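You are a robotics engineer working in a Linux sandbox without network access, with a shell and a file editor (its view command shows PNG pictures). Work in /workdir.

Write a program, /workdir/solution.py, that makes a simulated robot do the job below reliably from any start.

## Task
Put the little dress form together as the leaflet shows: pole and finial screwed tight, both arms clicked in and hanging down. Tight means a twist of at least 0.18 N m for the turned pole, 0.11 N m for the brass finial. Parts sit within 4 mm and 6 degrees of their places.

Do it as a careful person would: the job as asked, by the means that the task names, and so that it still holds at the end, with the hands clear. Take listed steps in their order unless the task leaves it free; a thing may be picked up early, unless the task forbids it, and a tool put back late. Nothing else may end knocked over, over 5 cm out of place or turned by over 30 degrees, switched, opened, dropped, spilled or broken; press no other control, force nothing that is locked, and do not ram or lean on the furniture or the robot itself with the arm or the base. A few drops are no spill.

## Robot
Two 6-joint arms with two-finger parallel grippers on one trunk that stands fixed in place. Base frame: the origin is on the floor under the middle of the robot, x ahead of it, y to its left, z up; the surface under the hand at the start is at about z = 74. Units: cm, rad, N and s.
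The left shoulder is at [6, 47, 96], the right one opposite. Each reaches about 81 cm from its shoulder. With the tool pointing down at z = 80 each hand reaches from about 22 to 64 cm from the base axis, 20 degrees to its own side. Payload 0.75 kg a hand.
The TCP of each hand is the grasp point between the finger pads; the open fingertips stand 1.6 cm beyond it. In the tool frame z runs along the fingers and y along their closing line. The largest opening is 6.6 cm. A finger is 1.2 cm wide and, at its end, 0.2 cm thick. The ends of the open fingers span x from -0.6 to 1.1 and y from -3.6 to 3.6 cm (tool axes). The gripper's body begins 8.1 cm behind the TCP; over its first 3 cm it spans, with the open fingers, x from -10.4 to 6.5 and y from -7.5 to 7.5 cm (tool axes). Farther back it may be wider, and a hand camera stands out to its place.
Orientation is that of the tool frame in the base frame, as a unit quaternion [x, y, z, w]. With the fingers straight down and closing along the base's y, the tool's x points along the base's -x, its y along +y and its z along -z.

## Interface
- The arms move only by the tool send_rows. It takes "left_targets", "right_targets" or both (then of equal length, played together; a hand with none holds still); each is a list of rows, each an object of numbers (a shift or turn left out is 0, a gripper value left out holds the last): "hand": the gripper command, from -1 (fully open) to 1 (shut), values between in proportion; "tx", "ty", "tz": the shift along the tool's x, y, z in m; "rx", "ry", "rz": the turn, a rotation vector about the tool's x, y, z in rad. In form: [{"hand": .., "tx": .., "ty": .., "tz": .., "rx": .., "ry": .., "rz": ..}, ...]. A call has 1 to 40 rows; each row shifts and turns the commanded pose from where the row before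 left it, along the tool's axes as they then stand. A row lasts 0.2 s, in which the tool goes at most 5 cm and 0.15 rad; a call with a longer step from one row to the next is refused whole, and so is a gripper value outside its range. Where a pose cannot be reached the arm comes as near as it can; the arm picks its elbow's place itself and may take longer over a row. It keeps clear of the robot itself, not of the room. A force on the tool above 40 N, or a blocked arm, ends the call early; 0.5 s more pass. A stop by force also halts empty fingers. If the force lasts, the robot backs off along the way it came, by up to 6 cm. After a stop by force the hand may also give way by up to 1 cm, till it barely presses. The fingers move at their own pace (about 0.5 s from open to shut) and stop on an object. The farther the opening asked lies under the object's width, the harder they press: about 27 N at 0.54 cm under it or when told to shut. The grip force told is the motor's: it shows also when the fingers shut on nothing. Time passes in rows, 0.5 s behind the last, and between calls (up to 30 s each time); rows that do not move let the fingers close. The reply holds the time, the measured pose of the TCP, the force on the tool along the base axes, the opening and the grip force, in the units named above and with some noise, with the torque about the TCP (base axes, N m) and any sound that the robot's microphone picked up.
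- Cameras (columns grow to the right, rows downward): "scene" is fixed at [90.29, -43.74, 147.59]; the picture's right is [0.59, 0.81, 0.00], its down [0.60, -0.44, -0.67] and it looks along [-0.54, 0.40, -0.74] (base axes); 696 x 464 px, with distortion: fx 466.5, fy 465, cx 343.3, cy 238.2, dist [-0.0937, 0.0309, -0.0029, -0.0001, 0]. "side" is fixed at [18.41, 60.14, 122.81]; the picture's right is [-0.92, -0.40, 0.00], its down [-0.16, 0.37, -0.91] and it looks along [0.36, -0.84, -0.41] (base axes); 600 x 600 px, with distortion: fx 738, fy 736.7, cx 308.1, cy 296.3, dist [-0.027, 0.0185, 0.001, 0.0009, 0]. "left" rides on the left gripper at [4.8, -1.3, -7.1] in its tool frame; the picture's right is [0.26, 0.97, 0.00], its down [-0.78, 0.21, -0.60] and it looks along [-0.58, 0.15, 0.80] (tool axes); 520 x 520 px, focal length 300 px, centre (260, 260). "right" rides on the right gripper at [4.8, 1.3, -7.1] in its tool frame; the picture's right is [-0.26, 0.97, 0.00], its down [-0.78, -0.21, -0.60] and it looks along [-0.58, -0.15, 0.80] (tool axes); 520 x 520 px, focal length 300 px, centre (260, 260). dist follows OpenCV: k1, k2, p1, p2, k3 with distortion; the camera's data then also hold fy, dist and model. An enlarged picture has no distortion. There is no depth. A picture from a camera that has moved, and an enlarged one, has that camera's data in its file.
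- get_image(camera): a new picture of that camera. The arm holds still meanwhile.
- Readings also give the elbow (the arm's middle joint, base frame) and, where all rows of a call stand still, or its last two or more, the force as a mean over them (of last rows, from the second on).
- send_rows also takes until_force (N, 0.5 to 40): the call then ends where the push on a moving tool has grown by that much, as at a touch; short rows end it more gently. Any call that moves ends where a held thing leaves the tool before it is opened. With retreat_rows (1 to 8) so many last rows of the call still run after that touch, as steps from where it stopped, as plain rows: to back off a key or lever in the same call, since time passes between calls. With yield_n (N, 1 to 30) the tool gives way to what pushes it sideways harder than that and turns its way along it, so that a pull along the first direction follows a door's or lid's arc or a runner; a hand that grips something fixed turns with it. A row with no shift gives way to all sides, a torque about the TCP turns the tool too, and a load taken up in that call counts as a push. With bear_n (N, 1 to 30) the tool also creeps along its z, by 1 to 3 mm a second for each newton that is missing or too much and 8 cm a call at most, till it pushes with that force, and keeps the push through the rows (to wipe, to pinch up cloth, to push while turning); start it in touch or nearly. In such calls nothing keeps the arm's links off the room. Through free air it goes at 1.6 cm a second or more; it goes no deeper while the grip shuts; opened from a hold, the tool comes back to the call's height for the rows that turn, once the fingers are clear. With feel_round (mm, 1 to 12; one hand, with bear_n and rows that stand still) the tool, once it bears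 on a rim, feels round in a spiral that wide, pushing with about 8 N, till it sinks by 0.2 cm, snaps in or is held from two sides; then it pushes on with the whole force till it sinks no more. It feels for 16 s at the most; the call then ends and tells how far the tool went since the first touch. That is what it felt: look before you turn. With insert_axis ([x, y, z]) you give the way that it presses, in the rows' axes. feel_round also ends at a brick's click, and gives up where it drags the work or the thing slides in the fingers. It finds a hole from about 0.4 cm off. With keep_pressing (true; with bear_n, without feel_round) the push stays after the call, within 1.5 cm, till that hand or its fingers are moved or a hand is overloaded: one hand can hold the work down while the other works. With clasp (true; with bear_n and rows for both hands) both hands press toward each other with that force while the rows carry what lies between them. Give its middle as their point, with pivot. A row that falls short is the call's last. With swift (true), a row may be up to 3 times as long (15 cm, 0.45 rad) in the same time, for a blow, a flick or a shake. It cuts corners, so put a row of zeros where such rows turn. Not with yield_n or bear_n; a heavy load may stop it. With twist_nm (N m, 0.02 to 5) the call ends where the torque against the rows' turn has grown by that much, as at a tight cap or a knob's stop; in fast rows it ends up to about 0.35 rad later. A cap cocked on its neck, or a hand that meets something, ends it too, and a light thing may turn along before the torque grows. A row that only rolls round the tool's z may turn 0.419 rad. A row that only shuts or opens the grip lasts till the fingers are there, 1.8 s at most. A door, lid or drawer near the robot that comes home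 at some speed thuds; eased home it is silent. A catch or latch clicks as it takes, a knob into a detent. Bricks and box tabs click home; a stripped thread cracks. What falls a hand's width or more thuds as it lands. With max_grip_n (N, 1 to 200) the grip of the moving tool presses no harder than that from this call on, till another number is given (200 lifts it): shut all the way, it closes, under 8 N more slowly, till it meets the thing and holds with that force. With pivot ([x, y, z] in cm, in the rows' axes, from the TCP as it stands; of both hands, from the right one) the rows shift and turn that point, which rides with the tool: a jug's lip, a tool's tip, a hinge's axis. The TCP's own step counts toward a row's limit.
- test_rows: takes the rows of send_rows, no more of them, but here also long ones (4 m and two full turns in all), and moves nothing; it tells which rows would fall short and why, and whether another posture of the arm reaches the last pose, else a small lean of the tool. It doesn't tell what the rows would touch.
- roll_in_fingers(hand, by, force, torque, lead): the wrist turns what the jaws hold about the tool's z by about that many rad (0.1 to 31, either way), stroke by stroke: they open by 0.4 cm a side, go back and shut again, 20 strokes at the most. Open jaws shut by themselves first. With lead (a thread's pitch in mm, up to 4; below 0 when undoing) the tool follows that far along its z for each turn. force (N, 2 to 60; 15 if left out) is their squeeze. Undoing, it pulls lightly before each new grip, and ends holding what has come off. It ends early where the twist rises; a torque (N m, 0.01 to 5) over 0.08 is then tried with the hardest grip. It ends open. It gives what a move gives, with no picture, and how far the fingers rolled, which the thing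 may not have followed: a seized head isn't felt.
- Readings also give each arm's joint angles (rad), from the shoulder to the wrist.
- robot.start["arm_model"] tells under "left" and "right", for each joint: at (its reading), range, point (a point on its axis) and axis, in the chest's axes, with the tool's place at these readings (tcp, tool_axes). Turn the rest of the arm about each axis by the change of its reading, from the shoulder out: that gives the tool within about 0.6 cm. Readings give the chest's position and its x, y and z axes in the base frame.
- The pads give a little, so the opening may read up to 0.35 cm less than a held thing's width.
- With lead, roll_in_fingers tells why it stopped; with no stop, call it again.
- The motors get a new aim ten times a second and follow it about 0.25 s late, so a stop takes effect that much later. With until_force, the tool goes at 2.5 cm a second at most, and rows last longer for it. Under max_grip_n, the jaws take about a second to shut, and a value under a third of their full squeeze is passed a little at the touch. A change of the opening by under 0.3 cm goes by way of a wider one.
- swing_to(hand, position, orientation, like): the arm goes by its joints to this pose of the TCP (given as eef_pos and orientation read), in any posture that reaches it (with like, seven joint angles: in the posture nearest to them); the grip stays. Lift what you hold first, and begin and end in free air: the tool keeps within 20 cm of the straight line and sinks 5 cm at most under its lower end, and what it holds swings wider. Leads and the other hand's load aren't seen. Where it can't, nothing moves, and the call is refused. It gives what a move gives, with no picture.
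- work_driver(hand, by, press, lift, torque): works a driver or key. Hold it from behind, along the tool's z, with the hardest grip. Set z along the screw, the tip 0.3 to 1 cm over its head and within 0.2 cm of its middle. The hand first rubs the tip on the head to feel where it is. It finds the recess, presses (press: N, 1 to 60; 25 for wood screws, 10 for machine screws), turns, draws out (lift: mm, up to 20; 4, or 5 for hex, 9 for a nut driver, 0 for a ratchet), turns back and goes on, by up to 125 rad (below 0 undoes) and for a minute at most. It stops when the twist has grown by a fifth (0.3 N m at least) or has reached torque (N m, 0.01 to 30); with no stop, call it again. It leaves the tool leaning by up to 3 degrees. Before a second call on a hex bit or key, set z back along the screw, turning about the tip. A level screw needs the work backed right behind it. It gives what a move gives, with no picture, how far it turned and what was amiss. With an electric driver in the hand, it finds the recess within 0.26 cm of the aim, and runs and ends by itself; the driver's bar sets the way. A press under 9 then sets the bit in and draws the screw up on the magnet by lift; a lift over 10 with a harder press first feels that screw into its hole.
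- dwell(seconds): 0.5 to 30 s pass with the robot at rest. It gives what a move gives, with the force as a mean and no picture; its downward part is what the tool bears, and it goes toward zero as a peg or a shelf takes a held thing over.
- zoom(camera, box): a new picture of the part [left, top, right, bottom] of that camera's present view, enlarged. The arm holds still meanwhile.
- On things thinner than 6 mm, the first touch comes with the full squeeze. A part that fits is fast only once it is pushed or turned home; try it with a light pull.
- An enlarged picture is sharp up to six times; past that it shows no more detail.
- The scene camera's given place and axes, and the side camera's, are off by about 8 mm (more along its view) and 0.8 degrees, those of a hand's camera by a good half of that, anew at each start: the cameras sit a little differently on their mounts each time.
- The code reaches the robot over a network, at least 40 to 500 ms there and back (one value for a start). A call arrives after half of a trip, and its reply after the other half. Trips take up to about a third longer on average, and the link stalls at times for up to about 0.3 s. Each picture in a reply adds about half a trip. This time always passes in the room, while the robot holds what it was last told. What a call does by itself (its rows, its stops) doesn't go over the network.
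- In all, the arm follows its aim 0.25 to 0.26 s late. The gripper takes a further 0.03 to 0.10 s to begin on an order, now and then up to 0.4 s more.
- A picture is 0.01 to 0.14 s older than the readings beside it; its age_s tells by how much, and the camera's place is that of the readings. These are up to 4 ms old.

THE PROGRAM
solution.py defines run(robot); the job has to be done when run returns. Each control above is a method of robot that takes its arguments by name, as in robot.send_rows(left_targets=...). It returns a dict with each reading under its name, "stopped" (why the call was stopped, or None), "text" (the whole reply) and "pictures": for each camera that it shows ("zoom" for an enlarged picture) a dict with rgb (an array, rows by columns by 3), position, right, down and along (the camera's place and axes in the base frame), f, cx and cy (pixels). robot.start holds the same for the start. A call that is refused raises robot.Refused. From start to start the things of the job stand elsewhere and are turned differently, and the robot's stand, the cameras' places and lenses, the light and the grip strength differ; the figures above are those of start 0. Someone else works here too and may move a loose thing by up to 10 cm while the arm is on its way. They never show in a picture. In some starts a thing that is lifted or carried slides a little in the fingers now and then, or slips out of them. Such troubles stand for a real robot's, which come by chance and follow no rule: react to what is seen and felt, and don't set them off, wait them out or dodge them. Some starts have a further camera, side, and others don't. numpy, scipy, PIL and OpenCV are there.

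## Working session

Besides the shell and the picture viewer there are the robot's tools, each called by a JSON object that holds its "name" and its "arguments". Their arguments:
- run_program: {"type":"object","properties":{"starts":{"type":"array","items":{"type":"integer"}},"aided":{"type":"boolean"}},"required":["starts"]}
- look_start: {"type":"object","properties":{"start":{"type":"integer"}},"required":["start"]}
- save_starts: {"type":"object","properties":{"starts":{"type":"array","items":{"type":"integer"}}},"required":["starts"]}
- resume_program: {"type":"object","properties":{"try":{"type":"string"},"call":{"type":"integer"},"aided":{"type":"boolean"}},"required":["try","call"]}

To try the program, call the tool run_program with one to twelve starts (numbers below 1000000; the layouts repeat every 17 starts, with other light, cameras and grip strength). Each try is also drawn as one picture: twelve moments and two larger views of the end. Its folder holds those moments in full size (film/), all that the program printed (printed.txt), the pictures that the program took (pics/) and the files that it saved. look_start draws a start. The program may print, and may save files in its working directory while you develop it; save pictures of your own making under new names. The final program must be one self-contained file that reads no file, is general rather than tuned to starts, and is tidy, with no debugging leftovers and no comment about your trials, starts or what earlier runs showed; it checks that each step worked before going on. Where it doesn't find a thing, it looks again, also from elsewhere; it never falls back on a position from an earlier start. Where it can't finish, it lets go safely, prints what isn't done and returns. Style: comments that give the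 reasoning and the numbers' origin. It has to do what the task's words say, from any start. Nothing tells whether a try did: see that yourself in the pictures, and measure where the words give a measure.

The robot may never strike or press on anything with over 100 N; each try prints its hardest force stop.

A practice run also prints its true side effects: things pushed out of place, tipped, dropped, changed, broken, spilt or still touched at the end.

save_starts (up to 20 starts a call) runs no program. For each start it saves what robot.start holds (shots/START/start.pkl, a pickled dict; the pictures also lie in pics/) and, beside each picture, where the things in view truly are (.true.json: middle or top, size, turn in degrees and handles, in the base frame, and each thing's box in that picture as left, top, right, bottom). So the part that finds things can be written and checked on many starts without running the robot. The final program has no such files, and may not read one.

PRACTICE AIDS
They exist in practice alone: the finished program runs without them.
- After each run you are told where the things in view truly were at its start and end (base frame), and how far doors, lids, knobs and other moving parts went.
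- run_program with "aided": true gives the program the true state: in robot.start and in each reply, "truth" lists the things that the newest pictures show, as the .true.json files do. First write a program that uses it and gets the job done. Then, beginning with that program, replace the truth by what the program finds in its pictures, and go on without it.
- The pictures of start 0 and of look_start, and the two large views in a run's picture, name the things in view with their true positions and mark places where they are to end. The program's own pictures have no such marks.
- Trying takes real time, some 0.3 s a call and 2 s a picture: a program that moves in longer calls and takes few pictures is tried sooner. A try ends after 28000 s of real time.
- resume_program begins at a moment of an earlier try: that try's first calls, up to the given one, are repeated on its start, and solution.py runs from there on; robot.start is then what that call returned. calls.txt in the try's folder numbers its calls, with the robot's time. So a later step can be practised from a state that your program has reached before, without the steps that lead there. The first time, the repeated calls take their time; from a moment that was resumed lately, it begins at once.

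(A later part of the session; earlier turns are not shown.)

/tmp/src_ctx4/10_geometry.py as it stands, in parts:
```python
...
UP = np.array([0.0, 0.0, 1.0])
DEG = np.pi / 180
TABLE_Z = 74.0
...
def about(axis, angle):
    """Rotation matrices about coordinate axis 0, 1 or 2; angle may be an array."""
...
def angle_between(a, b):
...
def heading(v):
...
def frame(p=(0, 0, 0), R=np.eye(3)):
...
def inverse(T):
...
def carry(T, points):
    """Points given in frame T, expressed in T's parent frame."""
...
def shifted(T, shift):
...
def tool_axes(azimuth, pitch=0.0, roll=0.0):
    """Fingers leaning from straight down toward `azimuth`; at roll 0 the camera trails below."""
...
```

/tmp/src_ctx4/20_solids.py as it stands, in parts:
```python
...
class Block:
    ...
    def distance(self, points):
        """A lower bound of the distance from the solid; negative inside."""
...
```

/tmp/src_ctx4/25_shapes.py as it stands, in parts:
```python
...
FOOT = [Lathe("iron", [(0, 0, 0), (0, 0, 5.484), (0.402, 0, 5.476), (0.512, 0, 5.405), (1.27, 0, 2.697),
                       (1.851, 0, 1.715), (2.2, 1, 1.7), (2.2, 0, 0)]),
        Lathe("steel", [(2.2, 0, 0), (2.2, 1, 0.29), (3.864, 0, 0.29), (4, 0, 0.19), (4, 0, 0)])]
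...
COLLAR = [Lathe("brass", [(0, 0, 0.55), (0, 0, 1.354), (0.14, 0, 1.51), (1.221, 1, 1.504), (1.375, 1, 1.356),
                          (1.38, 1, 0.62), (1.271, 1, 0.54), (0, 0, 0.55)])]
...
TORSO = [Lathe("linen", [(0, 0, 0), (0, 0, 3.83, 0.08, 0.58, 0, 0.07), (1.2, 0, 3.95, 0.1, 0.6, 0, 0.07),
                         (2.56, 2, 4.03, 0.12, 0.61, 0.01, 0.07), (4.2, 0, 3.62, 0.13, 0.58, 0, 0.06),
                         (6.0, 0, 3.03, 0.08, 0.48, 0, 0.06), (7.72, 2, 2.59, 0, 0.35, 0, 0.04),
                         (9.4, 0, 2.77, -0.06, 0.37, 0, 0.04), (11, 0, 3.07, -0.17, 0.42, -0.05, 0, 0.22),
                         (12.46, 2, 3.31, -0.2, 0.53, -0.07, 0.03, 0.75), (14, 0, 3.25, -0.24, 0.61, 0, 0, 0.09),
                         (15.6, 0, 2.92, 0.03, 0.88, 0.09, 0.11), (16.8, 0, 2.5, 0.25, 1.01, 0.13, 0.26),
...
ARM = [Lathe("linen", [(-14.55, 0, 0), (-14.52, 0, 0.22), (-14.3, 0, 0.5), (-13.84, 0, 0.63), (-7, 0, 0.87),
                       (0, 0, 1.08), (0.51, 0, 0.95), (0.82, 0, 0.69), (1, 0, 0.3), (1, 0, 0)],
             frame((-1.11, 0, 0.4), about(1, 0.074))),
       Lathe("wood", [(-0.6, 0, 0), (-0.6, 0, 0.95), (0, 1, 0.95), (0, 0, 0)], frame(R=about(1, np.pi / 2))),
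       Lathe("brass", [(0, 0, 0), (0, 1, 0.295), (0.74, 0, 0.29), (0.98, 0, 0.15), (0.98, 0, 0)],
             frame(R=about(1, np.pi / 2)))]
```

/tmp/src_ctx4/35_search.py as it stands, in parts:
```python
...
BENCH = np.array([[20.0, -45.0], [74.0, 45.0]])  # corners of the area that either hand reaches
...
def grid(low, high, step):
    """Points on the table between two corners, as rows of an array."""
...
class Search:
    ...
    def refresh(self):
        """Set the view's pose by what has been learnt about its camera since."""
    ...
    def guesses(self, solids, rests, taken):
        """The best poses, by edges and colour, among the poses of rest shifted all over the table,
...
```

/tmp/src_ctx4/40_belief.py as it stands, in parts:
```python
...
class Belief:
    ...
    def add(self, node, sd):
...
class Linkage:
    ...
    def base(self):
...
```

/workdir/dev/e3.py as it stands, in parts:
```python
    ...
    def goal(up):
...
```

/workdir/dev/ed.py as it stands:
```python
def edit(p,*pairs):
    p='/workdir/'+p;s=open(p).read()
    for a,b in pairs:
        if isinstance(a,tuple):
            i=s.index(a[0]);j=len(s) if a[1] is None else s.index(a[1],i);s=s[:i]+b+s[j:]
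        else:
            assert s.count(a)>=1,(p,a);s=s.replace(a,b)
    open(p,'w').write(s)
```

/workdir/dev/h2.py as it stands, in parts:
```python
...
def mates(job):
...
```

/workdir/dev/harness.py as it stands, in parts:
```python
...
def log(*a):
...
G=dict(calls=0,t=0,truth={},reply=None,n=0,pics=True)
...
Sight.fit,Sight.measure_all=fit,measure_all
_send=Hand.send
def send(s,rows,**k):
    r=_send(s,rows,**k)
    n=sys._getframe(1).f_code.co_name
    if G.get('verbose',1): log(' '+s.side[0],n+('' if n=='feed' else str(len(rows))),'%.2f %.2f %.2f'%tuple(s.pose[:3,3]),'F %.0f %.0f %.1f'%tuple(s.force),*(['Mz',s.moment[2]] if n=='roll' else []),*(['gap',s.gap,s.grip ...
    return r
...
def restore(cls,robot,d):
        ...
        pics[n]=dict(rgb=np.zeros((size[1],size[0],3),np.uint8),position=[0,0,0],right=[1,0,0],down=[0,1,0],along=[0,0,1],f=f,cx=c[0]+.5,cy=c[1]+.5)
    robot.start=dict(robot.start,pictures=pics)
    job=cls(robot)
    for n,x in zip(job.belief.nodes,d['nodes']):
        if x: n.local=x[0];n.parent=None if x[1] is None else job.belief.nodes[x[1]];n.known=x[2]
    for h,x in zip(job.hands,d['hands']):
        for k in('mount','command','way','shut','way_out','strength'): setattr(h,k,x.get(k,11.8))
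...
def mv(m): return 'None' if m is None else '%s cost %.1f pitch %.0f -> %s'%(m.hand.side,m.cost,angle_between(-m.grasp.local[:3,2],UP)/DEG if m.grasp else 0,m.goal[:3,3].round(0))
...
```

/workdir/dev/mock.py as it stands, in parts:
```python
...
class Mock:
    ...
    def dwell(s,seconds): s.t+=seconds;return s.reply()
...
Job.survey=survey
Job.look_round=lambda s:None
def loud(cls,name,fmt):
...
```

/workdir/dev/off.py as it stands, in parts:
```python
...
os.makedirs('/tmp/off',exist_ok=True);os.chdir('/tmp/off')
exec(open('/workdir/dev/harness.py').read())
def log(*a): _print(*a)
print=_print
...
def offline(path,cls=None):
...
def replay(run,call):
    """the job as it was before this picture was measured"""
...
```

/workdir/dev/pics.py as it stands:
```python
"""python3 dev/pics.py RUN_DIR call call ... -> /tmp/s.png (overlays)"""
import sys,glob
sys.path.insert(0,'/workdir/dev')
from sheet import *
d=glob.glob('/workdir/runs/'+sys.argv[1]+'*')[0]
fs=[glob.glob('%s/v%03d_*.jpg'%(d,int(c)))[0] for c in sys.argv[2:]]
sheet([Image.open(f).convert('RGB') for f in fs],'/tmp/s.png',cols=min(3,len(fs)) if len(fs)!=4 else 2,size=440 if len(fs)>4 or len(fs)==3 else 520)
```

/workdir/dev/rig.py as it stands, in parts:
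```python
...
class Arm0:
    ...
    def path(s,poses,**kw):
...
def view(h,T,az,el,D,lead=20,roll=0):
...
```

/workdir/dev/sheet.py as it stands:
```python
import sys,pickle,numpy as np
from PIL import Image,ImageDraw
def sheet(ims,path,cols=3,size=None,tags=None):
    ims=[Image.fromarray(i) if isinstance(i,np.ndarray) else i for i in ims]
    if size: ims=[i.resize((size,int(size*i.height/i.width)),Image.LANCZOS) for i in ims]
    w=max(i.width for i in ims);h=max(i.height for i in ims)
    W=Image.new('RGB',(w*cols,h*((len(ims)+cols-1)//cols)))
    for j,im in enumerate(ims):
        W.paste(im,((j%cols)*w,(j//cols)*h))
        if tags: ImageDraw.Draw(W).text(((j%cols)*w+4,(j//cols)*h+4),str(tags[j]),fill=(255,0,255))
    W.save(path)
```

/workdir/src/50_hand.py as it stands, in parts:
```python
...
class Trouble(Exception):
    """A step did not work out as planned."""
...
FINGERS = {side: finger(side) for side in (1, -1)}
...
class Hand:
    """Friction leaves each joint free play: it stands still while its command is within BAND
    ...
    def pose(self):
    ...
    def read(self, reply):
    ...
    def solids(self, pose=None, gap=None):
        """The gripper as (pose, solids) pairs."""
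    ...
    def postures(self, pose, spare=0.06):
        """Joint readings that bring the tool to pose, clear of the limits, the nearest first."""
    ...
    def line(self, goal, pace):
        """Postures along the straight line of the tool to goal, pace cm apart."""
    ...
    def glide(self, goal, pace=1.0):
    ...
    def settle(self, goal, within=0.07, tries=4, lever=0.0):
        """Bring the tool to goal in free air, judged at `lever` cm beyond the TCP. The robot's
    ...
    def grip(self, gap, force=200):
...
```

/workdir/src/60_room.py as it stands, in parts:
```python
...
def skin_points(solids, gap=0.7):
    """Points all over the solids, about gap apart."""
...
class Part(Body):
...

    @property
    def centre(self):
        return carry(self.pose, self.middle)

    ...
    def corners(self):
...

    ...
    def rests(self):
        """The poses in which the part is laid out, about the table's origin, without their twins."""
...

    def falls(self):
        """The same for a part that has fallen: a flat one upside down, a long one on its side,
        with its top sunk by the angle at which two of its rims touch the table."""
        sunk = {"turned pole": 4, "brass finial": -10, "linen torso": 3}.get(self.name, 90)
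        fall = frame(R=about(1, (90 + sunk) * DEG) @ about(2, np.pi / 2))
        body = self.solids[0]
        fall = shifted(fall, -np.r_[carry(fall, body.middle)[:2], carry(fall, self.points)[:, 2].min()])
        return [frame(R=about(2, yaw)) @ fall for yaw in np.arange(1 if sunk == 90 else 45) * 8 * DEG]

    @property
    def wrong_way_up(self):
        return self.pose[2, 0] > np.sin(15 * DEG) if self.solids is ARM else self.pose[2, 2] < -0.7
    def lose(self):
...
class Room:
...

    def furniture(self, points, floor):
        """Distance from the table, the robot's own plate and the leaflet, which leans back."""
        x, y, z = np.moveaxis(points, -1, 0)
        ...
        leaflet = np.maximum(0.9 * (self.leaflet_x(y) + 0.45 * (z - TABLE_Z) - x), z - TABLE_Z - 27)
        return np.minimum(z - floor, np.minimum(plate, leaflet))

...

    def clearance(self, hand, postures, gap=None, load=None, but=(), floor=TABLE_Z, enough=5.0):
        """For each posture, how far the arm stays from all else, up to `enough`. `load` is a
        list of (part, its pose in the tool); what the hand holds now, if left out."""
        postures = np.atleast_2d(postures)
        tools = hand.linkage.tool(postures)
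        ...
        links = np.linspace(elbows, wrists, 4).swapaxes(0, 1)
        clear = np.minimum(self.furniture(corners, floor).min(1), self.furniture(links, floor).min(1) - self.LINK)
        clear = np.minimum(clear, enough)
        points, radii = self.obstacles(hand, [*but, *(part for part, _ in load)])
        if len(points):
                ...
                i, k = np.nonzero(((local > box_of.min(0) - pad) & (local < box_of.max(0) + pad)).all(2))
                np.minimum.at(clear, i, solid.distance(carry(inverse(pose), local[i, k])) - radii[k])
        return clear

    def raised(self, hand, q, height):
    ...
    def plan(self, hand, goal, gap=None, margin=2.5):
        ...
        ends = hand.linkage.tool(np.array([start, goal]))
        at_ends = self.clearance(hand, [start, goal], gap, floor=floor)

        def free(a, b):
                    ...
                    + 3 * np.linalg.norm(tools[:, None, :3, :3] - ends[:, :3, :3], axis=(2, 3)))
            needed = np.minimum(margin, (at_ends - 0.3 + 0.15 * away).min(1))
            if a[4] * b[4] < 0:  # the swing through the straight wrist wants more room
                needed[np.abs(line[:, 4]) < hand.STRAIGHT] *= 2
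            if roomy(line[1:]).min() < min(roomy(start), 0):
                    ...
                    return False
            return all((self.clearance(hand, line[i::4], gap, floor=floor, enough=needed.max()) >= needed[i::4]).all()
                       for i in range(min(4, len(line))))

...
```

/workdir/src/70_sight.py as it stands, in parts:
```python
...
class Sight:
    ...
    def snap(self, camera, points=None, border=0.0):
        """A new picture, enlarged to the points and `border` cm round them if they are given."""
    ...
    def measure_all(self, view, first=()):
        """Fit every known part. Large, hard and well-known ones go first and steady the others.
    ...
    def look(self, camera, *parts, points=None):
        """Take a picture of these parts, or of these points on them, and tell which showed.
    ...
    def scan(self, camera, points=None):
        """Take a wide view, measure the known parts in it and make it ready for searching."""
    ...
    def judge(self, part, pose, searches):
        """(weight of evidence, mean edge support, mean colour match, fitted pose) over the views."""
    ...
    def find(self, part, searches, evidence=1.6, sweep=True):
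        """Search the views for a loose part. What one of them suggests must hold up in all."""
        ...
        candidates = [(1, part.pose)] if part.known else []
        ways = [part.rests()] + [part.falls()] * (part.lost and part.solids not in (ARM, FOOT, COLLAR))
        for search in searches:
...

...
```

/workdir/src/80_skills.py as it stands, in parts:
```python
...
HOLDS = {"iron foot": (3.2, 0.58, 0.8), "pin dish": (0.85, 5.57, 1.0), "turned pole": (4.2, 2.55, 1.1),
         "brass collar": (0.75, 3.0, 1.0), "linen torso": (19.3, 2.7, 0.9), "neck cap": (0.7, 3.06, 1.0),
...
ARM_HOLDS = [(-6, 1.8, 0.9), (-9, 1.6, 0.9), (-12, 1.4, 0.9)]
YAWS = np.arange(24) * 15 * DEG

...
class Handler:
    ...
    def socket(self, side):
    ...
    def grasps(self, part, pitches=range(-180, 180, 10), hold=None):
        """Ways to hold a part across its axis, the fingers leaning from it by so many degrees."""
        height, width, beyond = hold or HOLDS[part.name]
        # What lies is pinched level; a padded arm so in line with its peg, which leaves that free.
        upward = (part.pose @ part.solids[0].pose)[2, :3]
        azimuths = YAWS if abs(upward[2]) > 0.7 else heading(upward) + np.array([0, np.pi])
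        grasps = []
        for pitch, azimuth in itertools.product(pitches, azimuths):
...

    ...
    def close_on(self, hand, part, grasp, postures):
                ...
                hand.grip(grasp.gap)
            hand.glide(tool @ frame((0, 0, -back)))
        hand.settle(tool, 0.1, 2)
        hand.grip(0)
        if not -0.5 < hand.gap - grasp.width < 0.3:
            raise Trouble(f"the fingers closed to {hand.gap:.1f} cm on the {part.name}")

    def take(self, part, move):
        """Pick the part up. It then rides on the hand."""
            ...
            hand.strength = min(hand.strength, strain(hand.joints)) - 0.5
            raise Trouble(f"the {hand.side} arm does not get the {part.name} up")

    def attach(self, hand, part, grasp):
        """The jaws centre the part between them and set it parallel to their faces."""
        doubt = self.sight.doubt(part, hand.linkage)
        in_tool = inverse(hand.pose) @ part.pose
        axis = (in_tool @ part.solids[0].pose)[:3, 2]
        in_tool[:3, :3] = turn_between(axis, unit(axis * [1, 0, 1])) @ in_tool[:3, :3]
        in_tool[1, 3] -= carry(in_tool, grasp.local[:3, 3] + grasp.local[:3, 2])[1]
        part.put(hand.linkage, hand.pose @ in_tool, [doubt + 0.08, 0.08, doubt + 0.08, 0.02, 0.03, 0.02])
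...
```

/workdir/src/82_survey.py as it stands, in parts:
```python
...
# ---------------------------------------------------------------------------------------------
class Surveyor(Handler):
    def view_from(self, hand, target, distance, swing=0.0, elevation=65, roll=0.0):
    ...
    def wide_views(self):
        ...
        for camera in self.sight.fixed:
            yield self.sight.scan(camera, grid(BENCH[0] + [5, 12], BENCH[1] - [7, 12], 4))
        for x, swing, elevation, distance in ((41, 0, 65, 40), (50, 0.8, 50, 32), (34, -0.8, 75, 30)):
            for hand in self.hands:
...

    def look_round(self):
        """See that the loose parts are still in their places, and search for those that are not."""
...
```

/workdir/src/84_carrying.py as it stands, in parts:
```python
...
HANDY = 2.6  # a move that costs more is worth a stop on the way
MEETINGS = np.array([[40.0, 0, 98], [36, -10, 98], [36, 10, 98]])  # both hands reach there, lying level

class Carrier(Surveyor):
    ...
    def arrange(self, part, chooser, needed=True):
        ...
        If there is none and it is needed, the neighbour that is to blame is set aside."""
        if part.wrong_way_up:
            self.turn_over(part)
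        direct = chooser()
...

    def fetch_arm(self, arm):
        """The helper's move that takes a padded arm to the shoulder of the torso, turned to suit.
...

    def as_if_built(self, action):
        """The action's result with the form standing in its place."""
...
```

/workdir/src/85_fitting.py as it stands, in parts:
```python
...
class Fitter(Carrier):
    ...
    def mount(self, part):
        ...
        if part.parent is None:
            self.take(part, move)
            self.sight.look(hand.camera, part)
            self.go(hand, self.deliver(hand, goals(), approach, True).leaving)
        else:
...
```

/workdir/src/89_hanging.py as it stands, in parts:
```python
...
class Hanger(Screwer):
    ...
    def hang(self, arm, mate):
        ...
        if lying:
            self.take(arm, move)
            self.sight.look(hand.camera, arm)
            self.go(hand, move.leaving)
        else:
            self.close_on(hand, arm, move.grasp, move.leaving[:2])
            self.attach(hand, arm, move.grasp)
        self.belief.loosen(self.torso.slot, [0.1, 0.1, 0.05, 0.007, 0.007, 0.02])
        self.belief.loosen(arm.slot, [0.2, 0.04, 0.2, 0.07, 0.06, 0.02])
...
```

```bash
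cd /workdir && cat > /tmp/q.py <<'EOF'
exec(open('/workdir/dev/off.py').read())
P=skin_points(TORSO,0.1)
for height in (7.7,8.1,8.4):
  for beyond in (0.9,1.2):
    out=[]
    for pitch in range(40,141,10):
        R=tool_axes(np.pi/2,pitch*DEG);tool=frame(UP*height-R[:,2]*beyond,R)
        loc=carry(inverse(tool),P)
        d=9
        for back in (0,0.5,1,2):
            for s,f in FINGERS.items():
                d=min(d,f.distance(loc+[0,-s*3.3,back]).min())
        out.append('%d:%.2f'%(pitch,d))
    print(height,beyond,' '.join(out))
EOF
python3 /tmp/q.py
```

```text
7.7 0.9 40:-0.10 50:-0.00 60:0.02 70:0.05 80:0.06 90:0.05 100:0.03 110:-0.01 120:-0.09 130:-0.25 140:-0.50
7.7 1.2 40:-0.09 50:0.06 60:0.06 70:0.07 80:0.07 90:0.06 100:0.04 110:0.00 120:-0.07 130:-0.22 140:-0.47
8.1 0.9 40:-0.16 50:0.07 60:0.14 70:0.18 80:0.18 90:0.17 100:0.15 110:0.11 120:0.02 130:-0.15 140:-0.43
8.1 1.2 40:-0.15 50:0.08 60:0.16 70:0.19 80:0.19 90:0.19 100:0.17 110:0.12 120:0.04 130:-0.11 140:-0.40
8.4 0.9 40:-0.20 50:-0.01 60:0.10 70:0.15 80:0.16 90:0.16 100:0.16 110:0.15 120:0.11 130:-0.07 140:-0.37
8.4 1.2 40:-0.20 50:0.01 60:0.11 70:0.15 80:0.16 90:0.16 100:0.16 110:0.16 120:0.13 130:-0.04 140:-0.34
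```

```bash
cd /workdir && cat > /tmp/fix2.py <<'EOF'
import sys; sys.path.insert(0,'/workdir/dev')
from ed import edit
edit('src/60_room.py',
 (('''    def falls(self):''','''    @property
    def wrong_way_up'''),
 '''    def falls(self):
        """The same for a part that has fallen: a flat one upside down, a long one on its side, the
        torso on its front or back. The top sinks by the angle at which two rims touch the table."""
        ways = {"turned pole": [(4, 90)], "brass finial": [(-12, 90)], "linen torso": [(-1, 90), (5, -90)],
                "pin dish": [(90, 0)], "neck cap": [(90, 0)]}
        for sunk, spin in ways.get(self.name, ()):
            fall = frame(R=about(1, (90 + sunk) * DEG) @ about(2, spin * DEG))
            fall = shifted(fall, -np.r_[carry(fall, self.solids[0].middle)[:2], carry(fall, self.points)[:, 2].min()])
            yield [frame(R=about(2, yaw)) @ fall for yaw in np.arange(1 if sunk == 90 else 45) * 8 * DEG]

'''),
 ('''    def clearance(self, hand, postures, gap=None, load=None, but=(), floor=TABLE_Z, enough=5.0):
        """For each posture, how far the arm stays from all else, up to `enough`. `load` is a
        list of (part, its pose in the tool); what the hand holds now, if left out."""
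''','''    def clearance(self, *arguments, **options):
        return self.clearances(*arguments, **options).min(0)

    def clearances(self, hand, postures, gap=None, load=None, but=(), floor=TABLE_Z, enough=5.0):
        """For each posture, how far the arm stays above the floor and, up to `enough`, from all else.
        `load` is a list of (part, its pose in the tool); what the hand holds now, if left out."""
'''),
 ('''        clear = np.minimum(self.furniture(corners, floor).min(1), self.furniture(links, floor).min(1) - self.LINK)
        clear = np.minimum(clear, enough)
''','''        height = np.minimum(corners[..., 2].min(1), links[..., 2].min(1) - self.LINK) - floor
        clear = np.minimum(self.furniture(corners).min(1), self.furniture(links).min(1) - self.LINK).clip(max=enough)
'''),
 ('''- radii[k])
        return clear
''','''- radii[k])
        return np.array([height, clear])
'''),
 ('''    def furniture(self, points, floor):
        """Distance from the table, the robot's own plate and the leaflet, which leans back."""''',
  '''    def furniture(self, points):
        """Distance from the robot's own plate and from the leaflet, which leans back."""'''),
 ('return np.minimum(z - floor, np.minimum(plate, leaflet))','return np.minimum(plate, leaflet)'),
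 ('at_ends = self.clearance(hand, [start, goal], gap, floor=floor)','at_ends = self.clearances(hand, [start, goal], gap, floor=floor)'),
 ('''            needed = np.minimum(margin, (at_ends - 0.3 + 0.15 * away).min(1))
''','''            needed = np.minimum(margin, (at_ends[:, None] - 0.3 + 0.15 * away).min(2))
'''),
 ('needed[np.abs(line[:, 4]) < hand.STRAIGHT] *= 2','needed[:, np.abs(line[:, 4]) < hand.STRAIGHT] *= 2'),
 ('''            return all((self.clearance(hand, line[i::4], gap, floor=floor, enough=needed.max()) >= needed[i::4]).all()
''','''            return all((self.clearances(hand, line[i::4], gap, floor=floor, enough=needed.max()) >= needed[:, i::4]).all()
'''),
)
edit('src/70_sight.py',
 ('ways = [part.rests()] + [part.falls()] * (part.lost and part.solids not in (ARM, FOOT, COLLAR))','ways = [part.rests(), *(part.falls() if part.lost else ())]'))
edit('src/80_skills.py',
 ('''YAWS = np''','''# A torso that has fallen is held at its waist, which just goes between the open fingers.
WAIST = (8.2, 6.1, 1.1)
YAWS = np'''),
 ('''        height, width, beyond = hold or HOLDS[part.name]
        # What lies is pinched level; a padded arm so in line with its peg, which leaves that free.
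        upward = (part.pose @ part.solids[0].pose)[2, :3]
        azimuths = YAWS if abs(upward[2]) > 0.7 else heading(upward) + np.array([0, np.pi])
''','''        upward, azimuths = (part.pose @ part.solids[0].pose)[2, :3], YAWS
        if abs(upward[2]) < 0.7:
            # What lies is pinched level; a padded arm so in line with its peg, which leaves that free.
            azimuths = heading(upward) + np.array([0, np.pi])
            if part is self.torso:
                hold, pitches = WAIST, [pitch for pitch in pitches if 60 <= abs(pitch) <= 110]
        height, width, beyond = hold or HOLDS[part.name]
'''),
 ('''            hand.glide(tool @ frame((0, 0, -back)))
        hand.settle(tool, 0.1, 2)
        hand.grip(0)
''','''                hand.glide(tool @ frame((0, 0, -back)))
        for back in (1.2, 0.6, 0.25, 0, 0, 0):
            left = hand.feed(tool @ frame((0, 0, -back)), gain=0.7)
            if not back and np.linalg.norm(left) < 0.15:
                break
        hand.grip(0)
'''),
 ('''            raise Trouble(f"the {hand.side} arm does not get the {part.name} up")
''','''            raise Trouble(f"the {hand.side} arm does not get the {part.name} up")
        # The pads are 1.3 cm wide at their ends; what has slid by half of that may soon fall.
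        held_at = carry(grasp.local, (0, 0, 1))
        before = carry(part.local, held_at)
        self.sight.look(hand.camera, part)
        if np.linalg.norm(carry(part.local, held_at) - before) > 0.6:
            self.stand(hand, frame(np.r_[part.pose[:2, 3], hand.taken_from[2, 3]], hand.taken_from[:3, :3]))
            raise Trouble(f"the {part.name} has slid in the fingers")
'''),
)
edit('src/82_survey.py',
 ('''            yield self.sight.scan(camera, grid(BENCH[0] + [5, 12], BENCH[1] - [7, 12], 4))
''','''            yield self.sight.scan(camera, LAID_OUT)
'''),
 ('''class Surveyor(Handler):''','''LAID_OUT = grid(BENCH[0] + [5, 12], BENCH[1] - [7, 12], 4)  # where a fixed camera is zoomed to


class Surveyor(Handler):'''),
 ('''    def look_round(self):''','''    def glance(self):
        """Look round if the fixed cameras miss a loose part in its place."""
        seen = [self.sight.measure_all(self.sight.snap(camera, LAID_OUT, 2)) for camera in self.sight.fixed]
        if any(p.parent is None and {verdicts.get(p) for verdicts in seen} - {None} == {False} for p in self.parts):
            self.look_round()

    def look_round(self):'''))
edit('src/84_carrying.py',
 ('''        self.take(part, move)
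        self.sight.look(move.hand.camera, part)
''','''        self.take(part, move)
'''),
 ('''        self.take(part, move)
        self.sight.look(giver.camera, part)
''','''        self.take(part, move)
'''),
 ('''        if part.wrong_way_up:
''','''        self.glance()
        if part.wrong_way_up:
'''))
edit('src/85_fitting.py',
 ('''            self.take(part, move)
            self.sight.look(hand.camera, part)
''','''            self.take(part, move)
'''))
edit('src/84_carrying.py',
 (('''    def fetch_arm(self, arm):''','''    def as_if_built'''),
 '''    def shoulders(self):
        """A padded arm's seat for each way in which the torso can be turned."""
        return [frame(self.torso.pose[:3, 3], about(2, yaw)) @ self.socket(1).seat for yaw in YAWS]

    def fetch_arm(self, arm):
        """The helper's move that takes a padded arm to the shoulder of the torso, turned to suit.
        With its camera toward the arm's upper end, it sees the peg."""
        goals = [(0, seat) for seat in self.shoulders()]
        return self.choose(arm, self.grasps(arm, (-100, -90, -80)), goals, OFF_SHOULDER, [self.helper], True, self.stack())

'''),
 ('''MEETINGS =''','''OFF_SHOULDER = (-3.5, 0, 0)  # where a padded arm arrives, in its seat's axes
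MEETINGS ='''))
edit('src/89_hanging.py',
 ('''            self.take(arm, move)
            self.sight.look(hand.camera, arm)
            self.go(hand, move.leaving)
''','''            self.take(arm, move)
            # If the arm has rolled in the fingers, the torso may have to turn once more.
            goals = [(0.6 * (angle_between(seat[:3, 0], move.goal[:3, 0]) > 5 * DEG), seat) for seat in self.shoulders()]
            onward = self.deliver(hand, goals, OFF_SHOULDER, True, [*self.stack(), holder])
            self.present(holder, mate, onward.goal)
            self.go(hand, onward.leaving)
'''))
edit('dev/harness.py',
 ('''    robot.start=dict(robot.start,pictures=pics)
''','''    robot.start=dict(robot.start if 'left_eef_pos' in robot.start else robot.dwell(seconds=0.5),pictures=pics)
'''),
 ('''        if x: n.local=x[0];n.parent=None if x[1] is None else job.belief.nodes[x[1]];n.known=x[2]
''','''        if x: n.local=x[0];n.parent=None if x[1] is None else job.belief.nodes[x[1]];n.known=x[2];n.lost=isinstance(n,Part) and (not n.known or abs(n.local[2,2])<.7 and n.solids is not ARM)
'''),
 ('''_send=Hand.send
''','''_feed=Hand.feed
def feed(s,*a,**k):
    r=_feed(s,*a,**k)
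    if sys._getframe(1).f_code.co_name=='close_on': log('     left',r.round(2))
    return r
Hand.feed=feed
_send=Hand.send
'''))
EOF
python3 /tmp/fix2.py; sed -i 's/^Job.look_round=lambda s:None/Job.look_round=Job.glance=lambda s:None/' dev/mock.py; sed -n '/def close_on/,/def attach/p' src/80_skills.py; A="0 9" B="5 12" bash /tmp/mall.sh
```

```text
    def close_on(self, hand, part, grasp, postures):
        """Approach, look again, and close the fingers."""
        self.go(hand, postures, OPEN)
        if part.parent is None:
            part.loosen_spin(0.2)
        for back in (1.8, 0):
            if not self.sight.look(hand.camera, part)[0] and back:
                raise Trouble(f"the {part.name} is not where it was")
            tool = part.pose @ grasp.local
            if np.linalg.norm(twist_between(tool, hand.linkage.tool(postures[0]))[3:]) > 15 * DEG:
                raise Trouble(f"the {part.name} has turned")
            if back:
                hand.settle(tool @ frame((0, 0, -self.stand_off(part.pose, part, tool))), 0.3, 1)
                hand.grip(grasp.gap)
                hand.glide(tool @ frame((0, 0, -back)))
        for back in (1.2, 0.6, 0.25, 0, 0, 0):
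            left = hand.feed(tool @ frame((0, 0, -back)), gain=0.7)
            if not back and np.linalg.norm(left) < 0.15:
                break
        hand.grip(0)
        if not -0.5 < hand.gap - grasp.width < 0.3:
            raise Trouble(f"the fingers closed to {hand.gap:.1f} cm on the {part.name}")

    def take(self, part, move):
        """Pick the part up. It then rides on the hand."""
        hand, grasp = move.hand, move.grasp
        self.close_on(hand, part, grasp, move.taking)
        hand.taken_from = part.pose
        self.attach(hand, part, grasp)
        start, end = hand.linkage.tool(np.array(move.taking[:2]))[:, :3, 3]
        lifted = shifted(hand.pose, end - start)
        if np.linalg.norm(end[:2] - start[:2]) > 1:
            hand.glide(shifted(lifted, -UP * 2.2), 0.5)
        hand.glide(lifted)
        hand.settle(lifted, 0.6, 2)
        if hand.pose[2, 3] < lifted[2, 3] - 1.5:
            hand.strength = min(hand.strength, strain(hand.joints)) - 0.5
            raise Trouble(f"the {hand.side} arm does not get the {part.name} up")
        # The pads are 1.3 cm wide at their ends; what has slid by half of that may soon fall.
        held_at = carry(grasp.local, (0, 0, 1))
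        before = carry(part.local, held_at)
        self.sight.look(hand.camera, part)
        if np.linalg.norm(carry(part.local, held_at) - before) > 0.6:
            self.stand(hand, frame(np.r_[part.pose[:2, 3], hand.taken_from[2, 3]], hand.taken_from[:3, :3]))
            raise Trouble(f"the {part.name} has slid in the fingers")

    def attach(self, hand, part, grasp):

S 0;  L, [35., 14., 74.], []; arm R 0.9 p90; arm R 0.8 p90; foot R 1.0 p30; shift foot R 1.0 p30; dish L 1.0 p20; pole L 0.5 p20; collar R 1.6 p40; arm R 0.9 p90; arm R 0.8 p90; torso R 1.4 p70; cap L 0.4 p10; finial L 0.5 p10; arm R 0.9 p90; arm R 0.8 p90; end t 809 calls 342 pics 103 cpu 12;
S 9;  L, [38., 16., 74.], [cap]; shift cap L 0.6 p0; arm R 1.2 p100; arm, None; foot L 1.0 p10; shift foot L 1.0 p10; dish L 0.3 p0; pole L 1.2 p40; collar L 0.1 p0; arm R 1.2 p100; arm, None; torso L 0.1 p20; cap L 0.5 p10; finial L 1.0 p30; arm R 1.2 p100; shift arm R 2.8 p120; arm R 0.8 p90; end t 892 calls 380 pics 114 cpu 20;
S 5;  L, [32., 13., 74.], [dish]; shift dish L 0.7 p0; arm R 1.5 p100; shift arm R 1.3 p100; arm R 0.9 p90; foot L 1.4 p10; shift foot L 1.4 p10; dish L 0.3 p0; pole L 0.0 p0; collar L 0.5 p10; arm R 0.9 p90; arm R 1.5 p100; torso L 0.1 p20; cap L 0.6 p20; finial L 1.0 p20; arm R 0.9 p90; arm R 1.5 p100; end t 895 calls 376 pics 113 cpu 25;
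S 12;  L, [33., 12., 74.], [collar]; shift collar L 0.6 p0; shift arm R 0.7 p100; arm R 0.8 p90; arm, None; foot L 0.0 p0; shift foot L 0.0 p0; dish L 0.3 p0; pole L 0.0 p0; collar L 0.0 p0; arm R 0.8 p90; arm, None; torso L 0.2 p20; cap L 0.6 p20; finial L 0.5 p10; arm R 0.8 p90; shift arm R 2.0 p120; arm R 0.7 p90; end t 857 calls 389 pics 117 cpu 24;
```

```bash
cd /workdir && sed -i 's/\[\*self.stack(), holder\])/self.stack())/' src/89_hanging.py && awk '($1>=450 && $1<=463) || ($1>=539 && $1<=562)' runs/036_start43/log.txt | sed 's/ d\[[^]]*\]//g' | grep -v follow | cut -c1-170; cat > /tmp/q.py <<'EOF'
exec(open('/workdir/dev/off.py').read())
import pickle
for k in (0,17,5,22): print(pickle.load(open('/workdir/shots/%d/start.pkl'%k,'rb'))['left_eef_pos'])
job=offline('runs/036_start43/st/463.pkl')
print(job.torso.known,job.torso.pose)
part=job.torso;mate=job.mates[part]
goals=[(0, mate.base.pose @ mate.seat @ frame(R=about(2, yaw))) for yaw in YAWS]
print(len(job.grasps(part)))
print(mv(job.choose(part,job.grasps(part),goals,UP*(mate.entry+2),job.hands,True)))
for m in job.stops(part): print(mv(m))
EOF
python3 /tmp/q.py
```

```text
450  r grip1 25.65 -0.60 97.38 F -0 1 0.0 gap 6.59 0.1
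450 >> look_round
453 v453_scene f883 finial 0.90/0/1.0, arm 0.28/0/1.0, arm 0.59/0/1.0
454 v454_side f696 foot 1.01/1/0.5, dish 0.90/0/0.8, cap 1.00/0/1.0, collar 0.79/0/0.9, pole 0.85/0/0.6, finial 0.86/0/1.0, arm 0.27/0/0.9, arm 0.35/0/1.0
455 >> aim left      True cpu 0.1
456 v456_left f300 foot 0.96/0/0.5, dish 0.91/2/0.7, collar 0.84/1/0.7, cap 0.98/0/1.0, pole 0.89/1/0.6, finial 0.84/0/1.0, arm 0.33/1/1.0, arm 0.51/1/0.9
456 >> find linen torso  True cpu 6.8
456 >> find padded arm  True cpu 3.2
456 >> find padded arm  False cpu 2.5
457 >> aim left      True cpu 0.1
458 v458_left f300 foot 1.01/0/0.3, dish 0.96/3/0.4, collar 0.88/1/0.6, pole 0.98/2/0.4, torso 0.93/4/0.5, arm 0.72/1/0.5
458 >> find padded arm  True cpu 3.7
459 >> aim left      True cpu 0.1
460 v460_left f300 torso 0.85/10/0.5, arm 0.92/0/0.9
460 >> find padded arm   True cpu 0.1
462 >> aim right      True cpu 0.1
463 v463_right f300 torso 0.88/2/0.8, finial 0.93/0/1.0, arm 0.70/1/1.0, arm 0.52/1/0.6
463 >> find padded arm   False cpu 0.1
463 == STEP 5 5, the torso t 976.0 real 1139 cpu 81
463 >> arrange padded arm   right cost 0.7 pitch 90 -> [ 33.  10. 100.] cpu 0.0
463 >> arrange padded arm   None cpu 0.3
463 PRINT Step 5, the torso: no hand can bring the linen torso to its place. ['finish', 'work', 'f', 'put_torso_on', 'put_on', 'mount', 'arrange']
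463 >> recover
463 >> free_hand left
540 v540_scene f883 torso 0.13/0/1.0, finial 0.90/0/1.0, arm 0.34/0/1.0, SPIN -0.4, arm 0.55/5/1.0
541 v541_side f696 foot 1.01/0/0.5, dish 0.87/0/0.8, torso 0.19/0/0.9, collar 0.76/0/0.9, cap 1.00/0/1.0, pole 0.82/0/0.6, finial 0.86/0/1.0, arm 0.19/0/1.0, SPIN 0.2, ar
542 >> aim left      True cpu 0.1
543 v543_left f300 foot 0.84/0/0.5, dish 0.90/1/0.7, collar 0.87/0/0.7, cap 0.95/0/1.0, pole 0.88/0/0.6, torso 0.16/0/1.0, finial 0.88/1/1.0, arm 0.15/0/1.0
543 >> find linen torso  False cpu 5.4
543 >> find padded arm  True cpu 3.2
543 >> find padded arm  False cpu 2.8
544 >> aim left      True cpu 0.1
545 v545_left f300 foot 0.78/1/0.3, dish 1.00/2/0.3, collar 0.89/1/0.7, pole 0.94/3/0.5, arm 0.88/0/0.5
545 >> find linen torso  False cpu 6.2
545 >> find padded arm  True cpu 4.0
547 >> aim right      True cpu 0.1
548 v548_right f300 arm 0.62/1/1.0, arm 0.81/0/1.0
548 >> find linen torso  False cpu 9.2
549 >> aim right      True cpu 0.1
550 v550_right f300 foot 0.81/1/0.5, dish 0.81/4/0.8, collar 0.78/1/0.8, pole 0.77/1/0.6, cap 0.90/0/0.9, arm 0.71/0/0.5, arm 0.70/1/0.8
550 >> find linen torso  False cpu 10.9
552 >> aim left      True cpu 0.1
553 v553_left f300 foot 0.90/0/0.5, dish 0.98/1/0.7, collar 0.83/1/0.8, pole 0.90/0/0.5, cap 0.91/1/1.0, finial 0.89/0/1.0, arm 0.96/1/0.3, arm 0.70/1/0.7
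553 >> find linen torso  False cpu 10.3
554 >> aim left      True cpu 0.1
555 v555_left f300 foot 0.86/0/0.6, dish 0.86/0/0.7, collar 0.83/1/0.8, pole 0.89/0/0.6, cap 1.00/1/1.0, arm 0.80/0/0.7, arm 0.69/1/1.0
555 >> find linen torso  True cpu 11.8
556 >> aim left      True cpu 0.1
557 v557_left f300 arm 0.84/1/1.0, torso 0.63/6/0.3
557 >> find padded arm   True cpu 0.1
559 >> aim right      True cpu 0.2
560 v560_right f300 foot 0.91/2/0.2, dish 0.89/1/0.1, torso 0.51/12/0.8, finial 0.88/1/1.0, arm 0.80/2/0.4, arm 0.87/1/0.7
560 >> find padded arm   True cpu 0.1
560 == STEP 5 5, the torso t 1306.7 real 1503 cpu 176
560 >> turn_over padded arm
560 >> take padded arm right cost 1.5 pitch 92 -> [33. -9. 97.]
562 v562_right f473 torso 0.92/17/0.1, SPIN 0.2, arm 0.90/4/1.0
562 PRINT Step 5, the torso: the padded arm has turned. ['lay_arms_ready', 'arrange', 'turn_over', 'take', 'close_on']
562 >> recover
562 >> free_hand left
[28.83, 2.32, 105.69]
[28.79, 2.47, 103.93]
[37.3, 18.83, 100.61]
[31.4, 16.39, 107.52]
True [[-0.186 -0.101  0.977 45.468]
 [-0.976 -0.093 -0.195 -2.627]
 [ 0.111 -0.991 -0.081 77.554]
 [ 0.     0.     0.     1.   ]]
12
None
```

```bash
cd /workdir && python3 - <<'EOF'
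import sys; sys.path.insert(0,'/workdir/dev')
from ed import edit
edit('src/80_skills.py',
 ('''                hold, pitches = WAIST, [pitch for pitch in pitches if 60 <= abs(pitch) <= 110]
''','''                hold, pitches = WAIST, [pitch for pitch in pitches if 50 <= abs(pitch) <= 120]
                azimuths = np.add.outer(azimuths, [0, 0.3, -0.3, 0.55, -0.55]).ravel()
'''))
EOF
cat > /tmp/q.py <<'EOF'
exec(open('/workdir/dev/off.py').read())
P=skin_points(TORSO,0.1)
for az in (0,0.3,0.55):
    out=[]
    for pitch in range(40,141,10):
        R=tool_axes(np.pi/2+az,pitch*DEG);tool=frame(UP*8.2-R[:,2]*1.1,R)
        loc=carry(inverse(tool),P)
        d=9
        for back in (0,0.5,1,2,3):
            for s,f in FINGERS.items():
                d=min(d,f.distance(loc+[0,-s*3.3,back]).min())
        out.append('%d:%.2f'%(pitch,d))
    print(az,' '.join(out))
job=offline('runs/036_start43/st/463.pkl')
part=job.torso;mate=job.mates[part]
goals=[(0, mate.base.pose @ mate.seat @ frame(R=about(2, yaw))) for yaw in YAWS]
G_=job.grasps(part);print(len(G_))
for g in G_:
  for h in job.hands:
    tool=part.pose@g.local
    qs=h.postures(tool)
    if qs: print(h.side,tool[:3,2].round(2),tool[:3,0].round(1),qs[0].round(2),job.room.clearances(h,qs[0],6.6,[],[part]).T)
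print(mv(job.choose(part,G_,goals,UP*(mate.entry+2),job.hands,True)))
for m in job.stops(part): print(mv(m))
EOF
python3 /tmp/q.py
```

```text
0 40:-0.16 50:0.05 60:0.15 70:0.17 80:0.18 90:0.18 100:0.18 110:0.15 120:0.07 130:-0.10 140:-0.39
0.3 40:-0.47 50:0.06 60:0.19 70:0.22 80:0.23 90:0.23 100:0.20 110:0.12 120:-0.01 130:-0.24 140:-0.56
0.55 40:-0.66 50:-0.09 60:0.30 70:0.34 80:0.35 90:0.34 100:0.28 110:0.19 120:0.01 130:-0.27 140:-0.59
80
right [ 0.42 -0.08 -0.9 ] [ 0.9 -0.2  0.4] [ 0.85  1.14  0.67 -0.41  1.19 -1.96] [[2.156 2.606]]
right [ 0.47  0.17 -0.87] [ 0.9 -0.3  0.4] [ 0.8   0.94  1.12 -0.38  0.7  -1.8 ] [[1.159 1.706]]
right [ 0.52  0.36 -0.78] [ 0.8 -0.4  0.4] [ 0.76  0.86  1.35 -0.38  0.33 -1.68] [[0.444 0.771]]
left [ 0.34 -0.53 -0.78] [0.9 0.1 0.4] [-0.77  1.08  0.89 -0.33  0.56  2.6 ] [[ 0.444 -0.167]]
right [ 0.32  0.22 -0.92] [ 0.9 -0.3  0.2] [ 0.74  0.98  1.   -0.07  0.84 -2.09] [[1.232 2.065]]
right [ 0.37  0.43 -0.83] [ 0.9 -0.4  0.2] [ 0.69  0.88  1.27  0.23  0.47 -2.31] [[0.51  1.093]]
right [ 0.15  0.27 -0.95] [ 1.  -0.2  0.1] [ 0.69  1.06  0.81  0.14  1.05 -2.27] [[1.324 2.23 ]]
right [ 0.2   0.48 -0.85] [ 1.  -0.3  0.1] [ 0.64  0.94  1.13  0.47  0.69 -2.55] [[0.593 1.409]]
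right [ 0.03  0.53 -0.85] [ 1.  -0.2 -0.1] [ 0.59  1.03  0.94  0.58  0.95 -2.64] [[0.585 1.548]]
right [ 0.03  0.53 -0.85] [-1.   0.2  0.1] [0.59 1.03 0.94 0.58 0.95 0.51] [[0.585 1.548]]
right [ 0.15  0.27 -0.95] [-1.   0.2 -0.1] [0.69 1.06 0.81 0.14 1.05 0.87] [[1.324 2.23 ]]
right [ 0.2   0.48 -0.85] [-1.   0.3 -0.1] [0.64 0.94 1.13 0.47 0.69 0.59] [[0.593 1.409]]
right [ 0.32  0.22 -0.92] [-0.9  0.3 -0.2] [ 0.74  0.98  1.   -0.07  0.84  1.05] [[1.232 2.065]]
right [ 0.37  0.43 -0.83] [-0.9  0.4 -0.2] [0.69 0.88 1.27 0.23 0.47 0.83] [[0.51  1.093]]
right [ 0.42 -0.08 -0.9 ] [-0.9  0.2 -0.4] [ 0.85  1.14  0.67 -0.41  1.19  1.19] [[2.156 2.606]]
right [ 0.47  0.17 -0.87] [-0.9  0.3 -0.4] [ 0.8   0.94  1.12 -0.38  0.7   1.35] [[1.159 1.706]]
right [ 0.52  0.36 -0.78] [-0.8  0.4 -0.4] [ 0.76  0.86  1.35 -0.38  0.33  1.46] [[0.444 0.771]]
left [ 0.34 -0.53 -0.78] [-0.9 -0.1 -0.4] [-0.77  1.08  0.89 -0.33  0.56 -0.55] [[ 0.444 -0.167]]
right cost 0.6 pitch 100 -> [36. 10. 84.]
right cost 2.7 pitch 90 -> [40. -3. 74.]
right cost 3.2 pitch 90 -> [44. -1. 74.]
right cost 3.2 pitch 90 -> [38. -9. 74.]
```

```bash
cd /workdir && cat > /tmp/q.py <<'EOF'
exec(open('/workdir/dev/off.py').read())
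G['pics']=False
import time
for calls in ((453,454,456),(540,541,543),(540,541,543,545),(540,541,543,545,548,550)):
    S=[]
    for c in calls:
        job,cam,first=replay('036_start43',c)
        job.torso.known=False
        s=job.sight.scan(cam);S.append((s,cam.name,[h.joints for h in job.hands]))
    for s,name,_ in S: s.view.camera=[c for c in job.belief.nodes if isinstance(c,Camera) and c.name==name][0]
    job.torso.lose();t=time.time()
    print(calls,job.sight.find(job.torso,[s for s,_,_ in S][::-1]),job.torso.pose[:3].round(2).tolist(),time.time()-t)
EOF
python3 /tmp/q.py | grep -v "^v5\|^v4"
```

```text
>> find linen torso  False cpu 10.2
(453, 454, 456) False [[0.05, 1.0, -0.01, 36.95], [-1.0, 0.05, 0.01, 8.44], [0.01, 0.01, 1.0, 90.97]] 10.28974723815918
>> find linen torso  False cpu 9.3
(540, 541, 543) False [[-0.19, -0.11, 0.98, 45.48], [-0.98, -0.1, -0.2, -2.65], [0.11, -0.99, -0.08, 77.64]] 9.370210409164429
>> find linen torso  False cpu 12.6
(540, 541, 543, 545) False [[-0.19, -0.11, 0.98, 45.48], [-0.98, -0.1, -0.2, -2.65], [0.11, -0.99, -0.08, 77.64]] 12.971313953399658
>> find linen torso  False cpu 20.0
(540, 541, 543, 545, 548, 550) False [[-0.19, -0.11, 0.98, 45.48], [-0.98, -0.1, -0.2, -2.65], [0.11, -0.99, -0.08, 77.64]] 20.49061608314514
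```

```bash
cd /workdir && cat > /tmp/q.py <<'EOF'
exec(open('/workdir/dev/off.py').read())
G['pics']=False
import time
for calls in ((453,454,456),(540,541,543)):
    S=[]
    for c in calls:
        job,cam,first=replay('036_start43',c)
        job.torso.known=False
        s=job.sight.scan(cam);S.append((s,cam.name,[h.joints for h in job.hands]))
    for s,name,_ in S: s.view.camera=[c for c in job.belief.nodes if isinstance(c,Camera) and c.name==name][0]
    S=[s for s,_,_ in S];part=job.torso;part.lose()
    others=[p for p in job.parts if p.known]
    for s in S:
        s.refresh()
        for w,rests in enumerate(part.falls()):
            for g in s.guesses(part.solids,rests,[p.corners for p in others])[:3]:
                _,sup,tint,pose=job.sight.judge(part,g,[s])
                pts=carry(pose,part.points)
                print(s.view.camera.name,w,g[:3,3].round(1),'%.0f'%(heading(g[:3,2])/DEG),'%.2f %.2f'%(sup,tint),pose[:3,3].round(1),'%.0f'%(heading(pose[:3,2])/DEG),'overlap %.1f'%min(p.hull.distance(carry(inverse(p.pose),pts)).min() for p in others),'all',np.round(job.sight.judge(part,pose,S)[:3],2))
EOF
python3 /tmp/q.py | grep -v "^v5\|^v4"; python3 dev/pics.py 036_start43 453 454 456 540 541 543
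```

```text
scene 0 [45.4 -3.5 77.3] -16 0.60 0.45 [45.6 -3.4 77.3] -11 overlap -0.4 all [2.82 0.66 0.41]
scene 0 [44.6 -7.1 77.3] -8 0.49 0.33 [44.8 -7.1 77.3] -10 overlap -0.6 all [2.77 0.39 0.39]
scene 0 [62.3 -5.  77.3] -176 0.33 0.29 [62.2 -5.1 77.3] -169 overlap -0.6 all [2.6  0.32 0.39]
scene 1 [45.5 -3.5 77.8] -16 0.60 0.37 [45.3 -3.6 77.8] -15 overlap -0.4 all [2.76 0.79 0.51]
scene 1 [45.1 -5.2 77.8] 0 0.48 0.49 [45.  -5.1 77.8] -1 overlap -0.7 all [2.73 0.48 0.47]
scene 1 [47.8 -6.  77.8] -8 0.40 0.26 [47.9 -5.8 77.8] -9 overlap -0.5 all [2.69 0.47 0.43]
side 0 [46.5  0.6 77.3] -24 0.44 0.39 [46.3  0.4 77.3] -25 overlap -0.7 all [2.88 0.36 0.35]
side 0 [46.  -1.3 77.3] -16 0.47 0.34 [45.9 -0.8 77.3] -18 overlap -0.7 all [2.86 0.46 0.35]
side 0 [45.7 -3.2 77.3] -8 0.59 0.41 [45.5 -2.9 77.3] -9 overlap -0.7 all [2.82 0.66 0.42]
side 1 [46.4 -0.2 77.8] -16 0.60 0.60 [46.  -0.3 77.8] -23 overlap -0.7 all [2.91 0.44 0.41]
side 1 [61.7 -2.6 77.8] 176 0.38 0.35 [61.7 -2.7 77.8] 178 overlap -0.6 all [2.57 0.34 0.36]
side 1 [53.3 -3.8 77.8] 8 0.42 0.35 [53.2 -3.5 77.8] 13 overlap -0.8 all [2.95 0.36 0.31]
left 0 [46.5 -0.5 77.3] -24 0.47 0.33 [46.2 -0.1 77.3] -27 overlap -0.4 all [2.88 0.4  0.33]
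left 0 [45.1 -2.7 77.3] -8 0.63 0.35 [45.3 -2.6 77.3] -10 overlap -0.7 all [2.85 0.68 0.44]
left 0 [42.9 -2.1 77.3] -8 0.55 0.45 [42.7 -2.1 77.3] -6 overlap -0.5 all [2.85 0.44 0.38]
left 1 [45.7 -2.7 77.8] -8 0.83 0.47 [45.4 -2.7 77.8] -11 overlap -0.6 all [2.76 0.85 0.54]
left 1 [46.5 -0.  77.8] -24 0.52 0.41 [46.1 -0.  77.8] -26 overlap -0.6 all [2.9  0.4  0.32]
left 1 [45.2 -4.3 77.8] -8 0.82 0.48 [45.5 -3.  77.8] -10 overlap -0.7 all [2.75 0.85 0.56]
scene 0 [37.7 -2.6 77.3] 24 0.36 0.37 [38.1 -2.7 77.3] 22 overlap -0.6 all [2.57 0.3  0.32]
scene 0 [39.4 -0.2 77.3] 16 0.33 0.35 [39.1 -0.4 77.3] 15 overlap -0.8 all [2.52 0.31 0.32]
scene 0 [39.4 -1.9 77.3] 16 0.36 0.34 [39.7 -1.6 77.3] 21 overlap -0.7 all [2.52 0.33 0.3 ]
scene 1 [40.4 -1.5 77.8] 24 0.37 0.36 [40.6 -1.8 77.8] 26 overlap -0.6 all [2.59 0.33 0.3 ]
scene 1 [39.6  3.6 77.8] 0 0.70 0.46 [38.7  4.1 77.8] -4 overlap -0.7 all [2.52 0.67 0.48]
scene 1 [56.2  2.1 77.8] -176 0.40 0.36 [55.9  2.1 77.8] -175 overlap -0.7 all [2.31 0.36 0.39]
side 0 [41.8  6.7 77.3] -8 0.37 0.37 [41.7  6.7 77.3] -2 overlap 0.2 all [2.67 0.36 0.36]
side 0 [38.5  3.9 77.3] 8 0.36 0.37 [37.8  4.  77.3] 8 overlap -0.9 all [2.43 0.36 0.35]
side 0 [40.2  7.2 77.3] -8 0.38 0.48 [40.   7.4 77.3] -20 overlap -0.5 all [2.52 0.44 0.47]
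side 1 [39.1  5.  77.8] -8 0.68 0.46 [39.3  5.  77.8] -7 overlap -0.4 all [2.52 0.7  0.48]
side 1 [40.8  6.7 77.8] -8 0.51 0.55 [40.4  6.2 77.8] -17 overlap -0.0 all [2.52 0.53 0.53]
side 1 [41.1  5.3 77.8] 16 0.33 0.31 [40.5  5.2 77.8] 17 overlap -0.2 all [2.54 0.35 0.32]
left 0 [38.   4.4 77.3] 8 0.38 0.31 [38.   4.6 77.3] 7 overlap -1.0 all [2.42 0.39 0.35]
left 0 [40.1  5.8 77.3] 0 0.51 0.35 [39.5  5.7 77.3] -2 overlap -0.6 all [2.52 0.6  0.45]
left 0 [37.9  6.4 77.3] 0 0.42 0.35 [37.4  5.8 77.3] -3 overlap -1.3 all [2.39 0.46 0.36]
left 1 [41.2  5.8 77.8] 0 0.47 0.38 [40.8  6.1 77.8] -5 overlap -0.4 all [2.49 0.67 0.49]
left 1 [39.1  5.6 77.8] -8 0.65 0.48 [39.1  5.4 77.8] -7 overlap -0.5 all [2.51 0.68 0.47]
left 1 [40.   7.5 77.8] -16 0.55 0.51 [40.1  7.5 77.8] -15 overlap -0.5 all [2.51 0.52 0.53]
```

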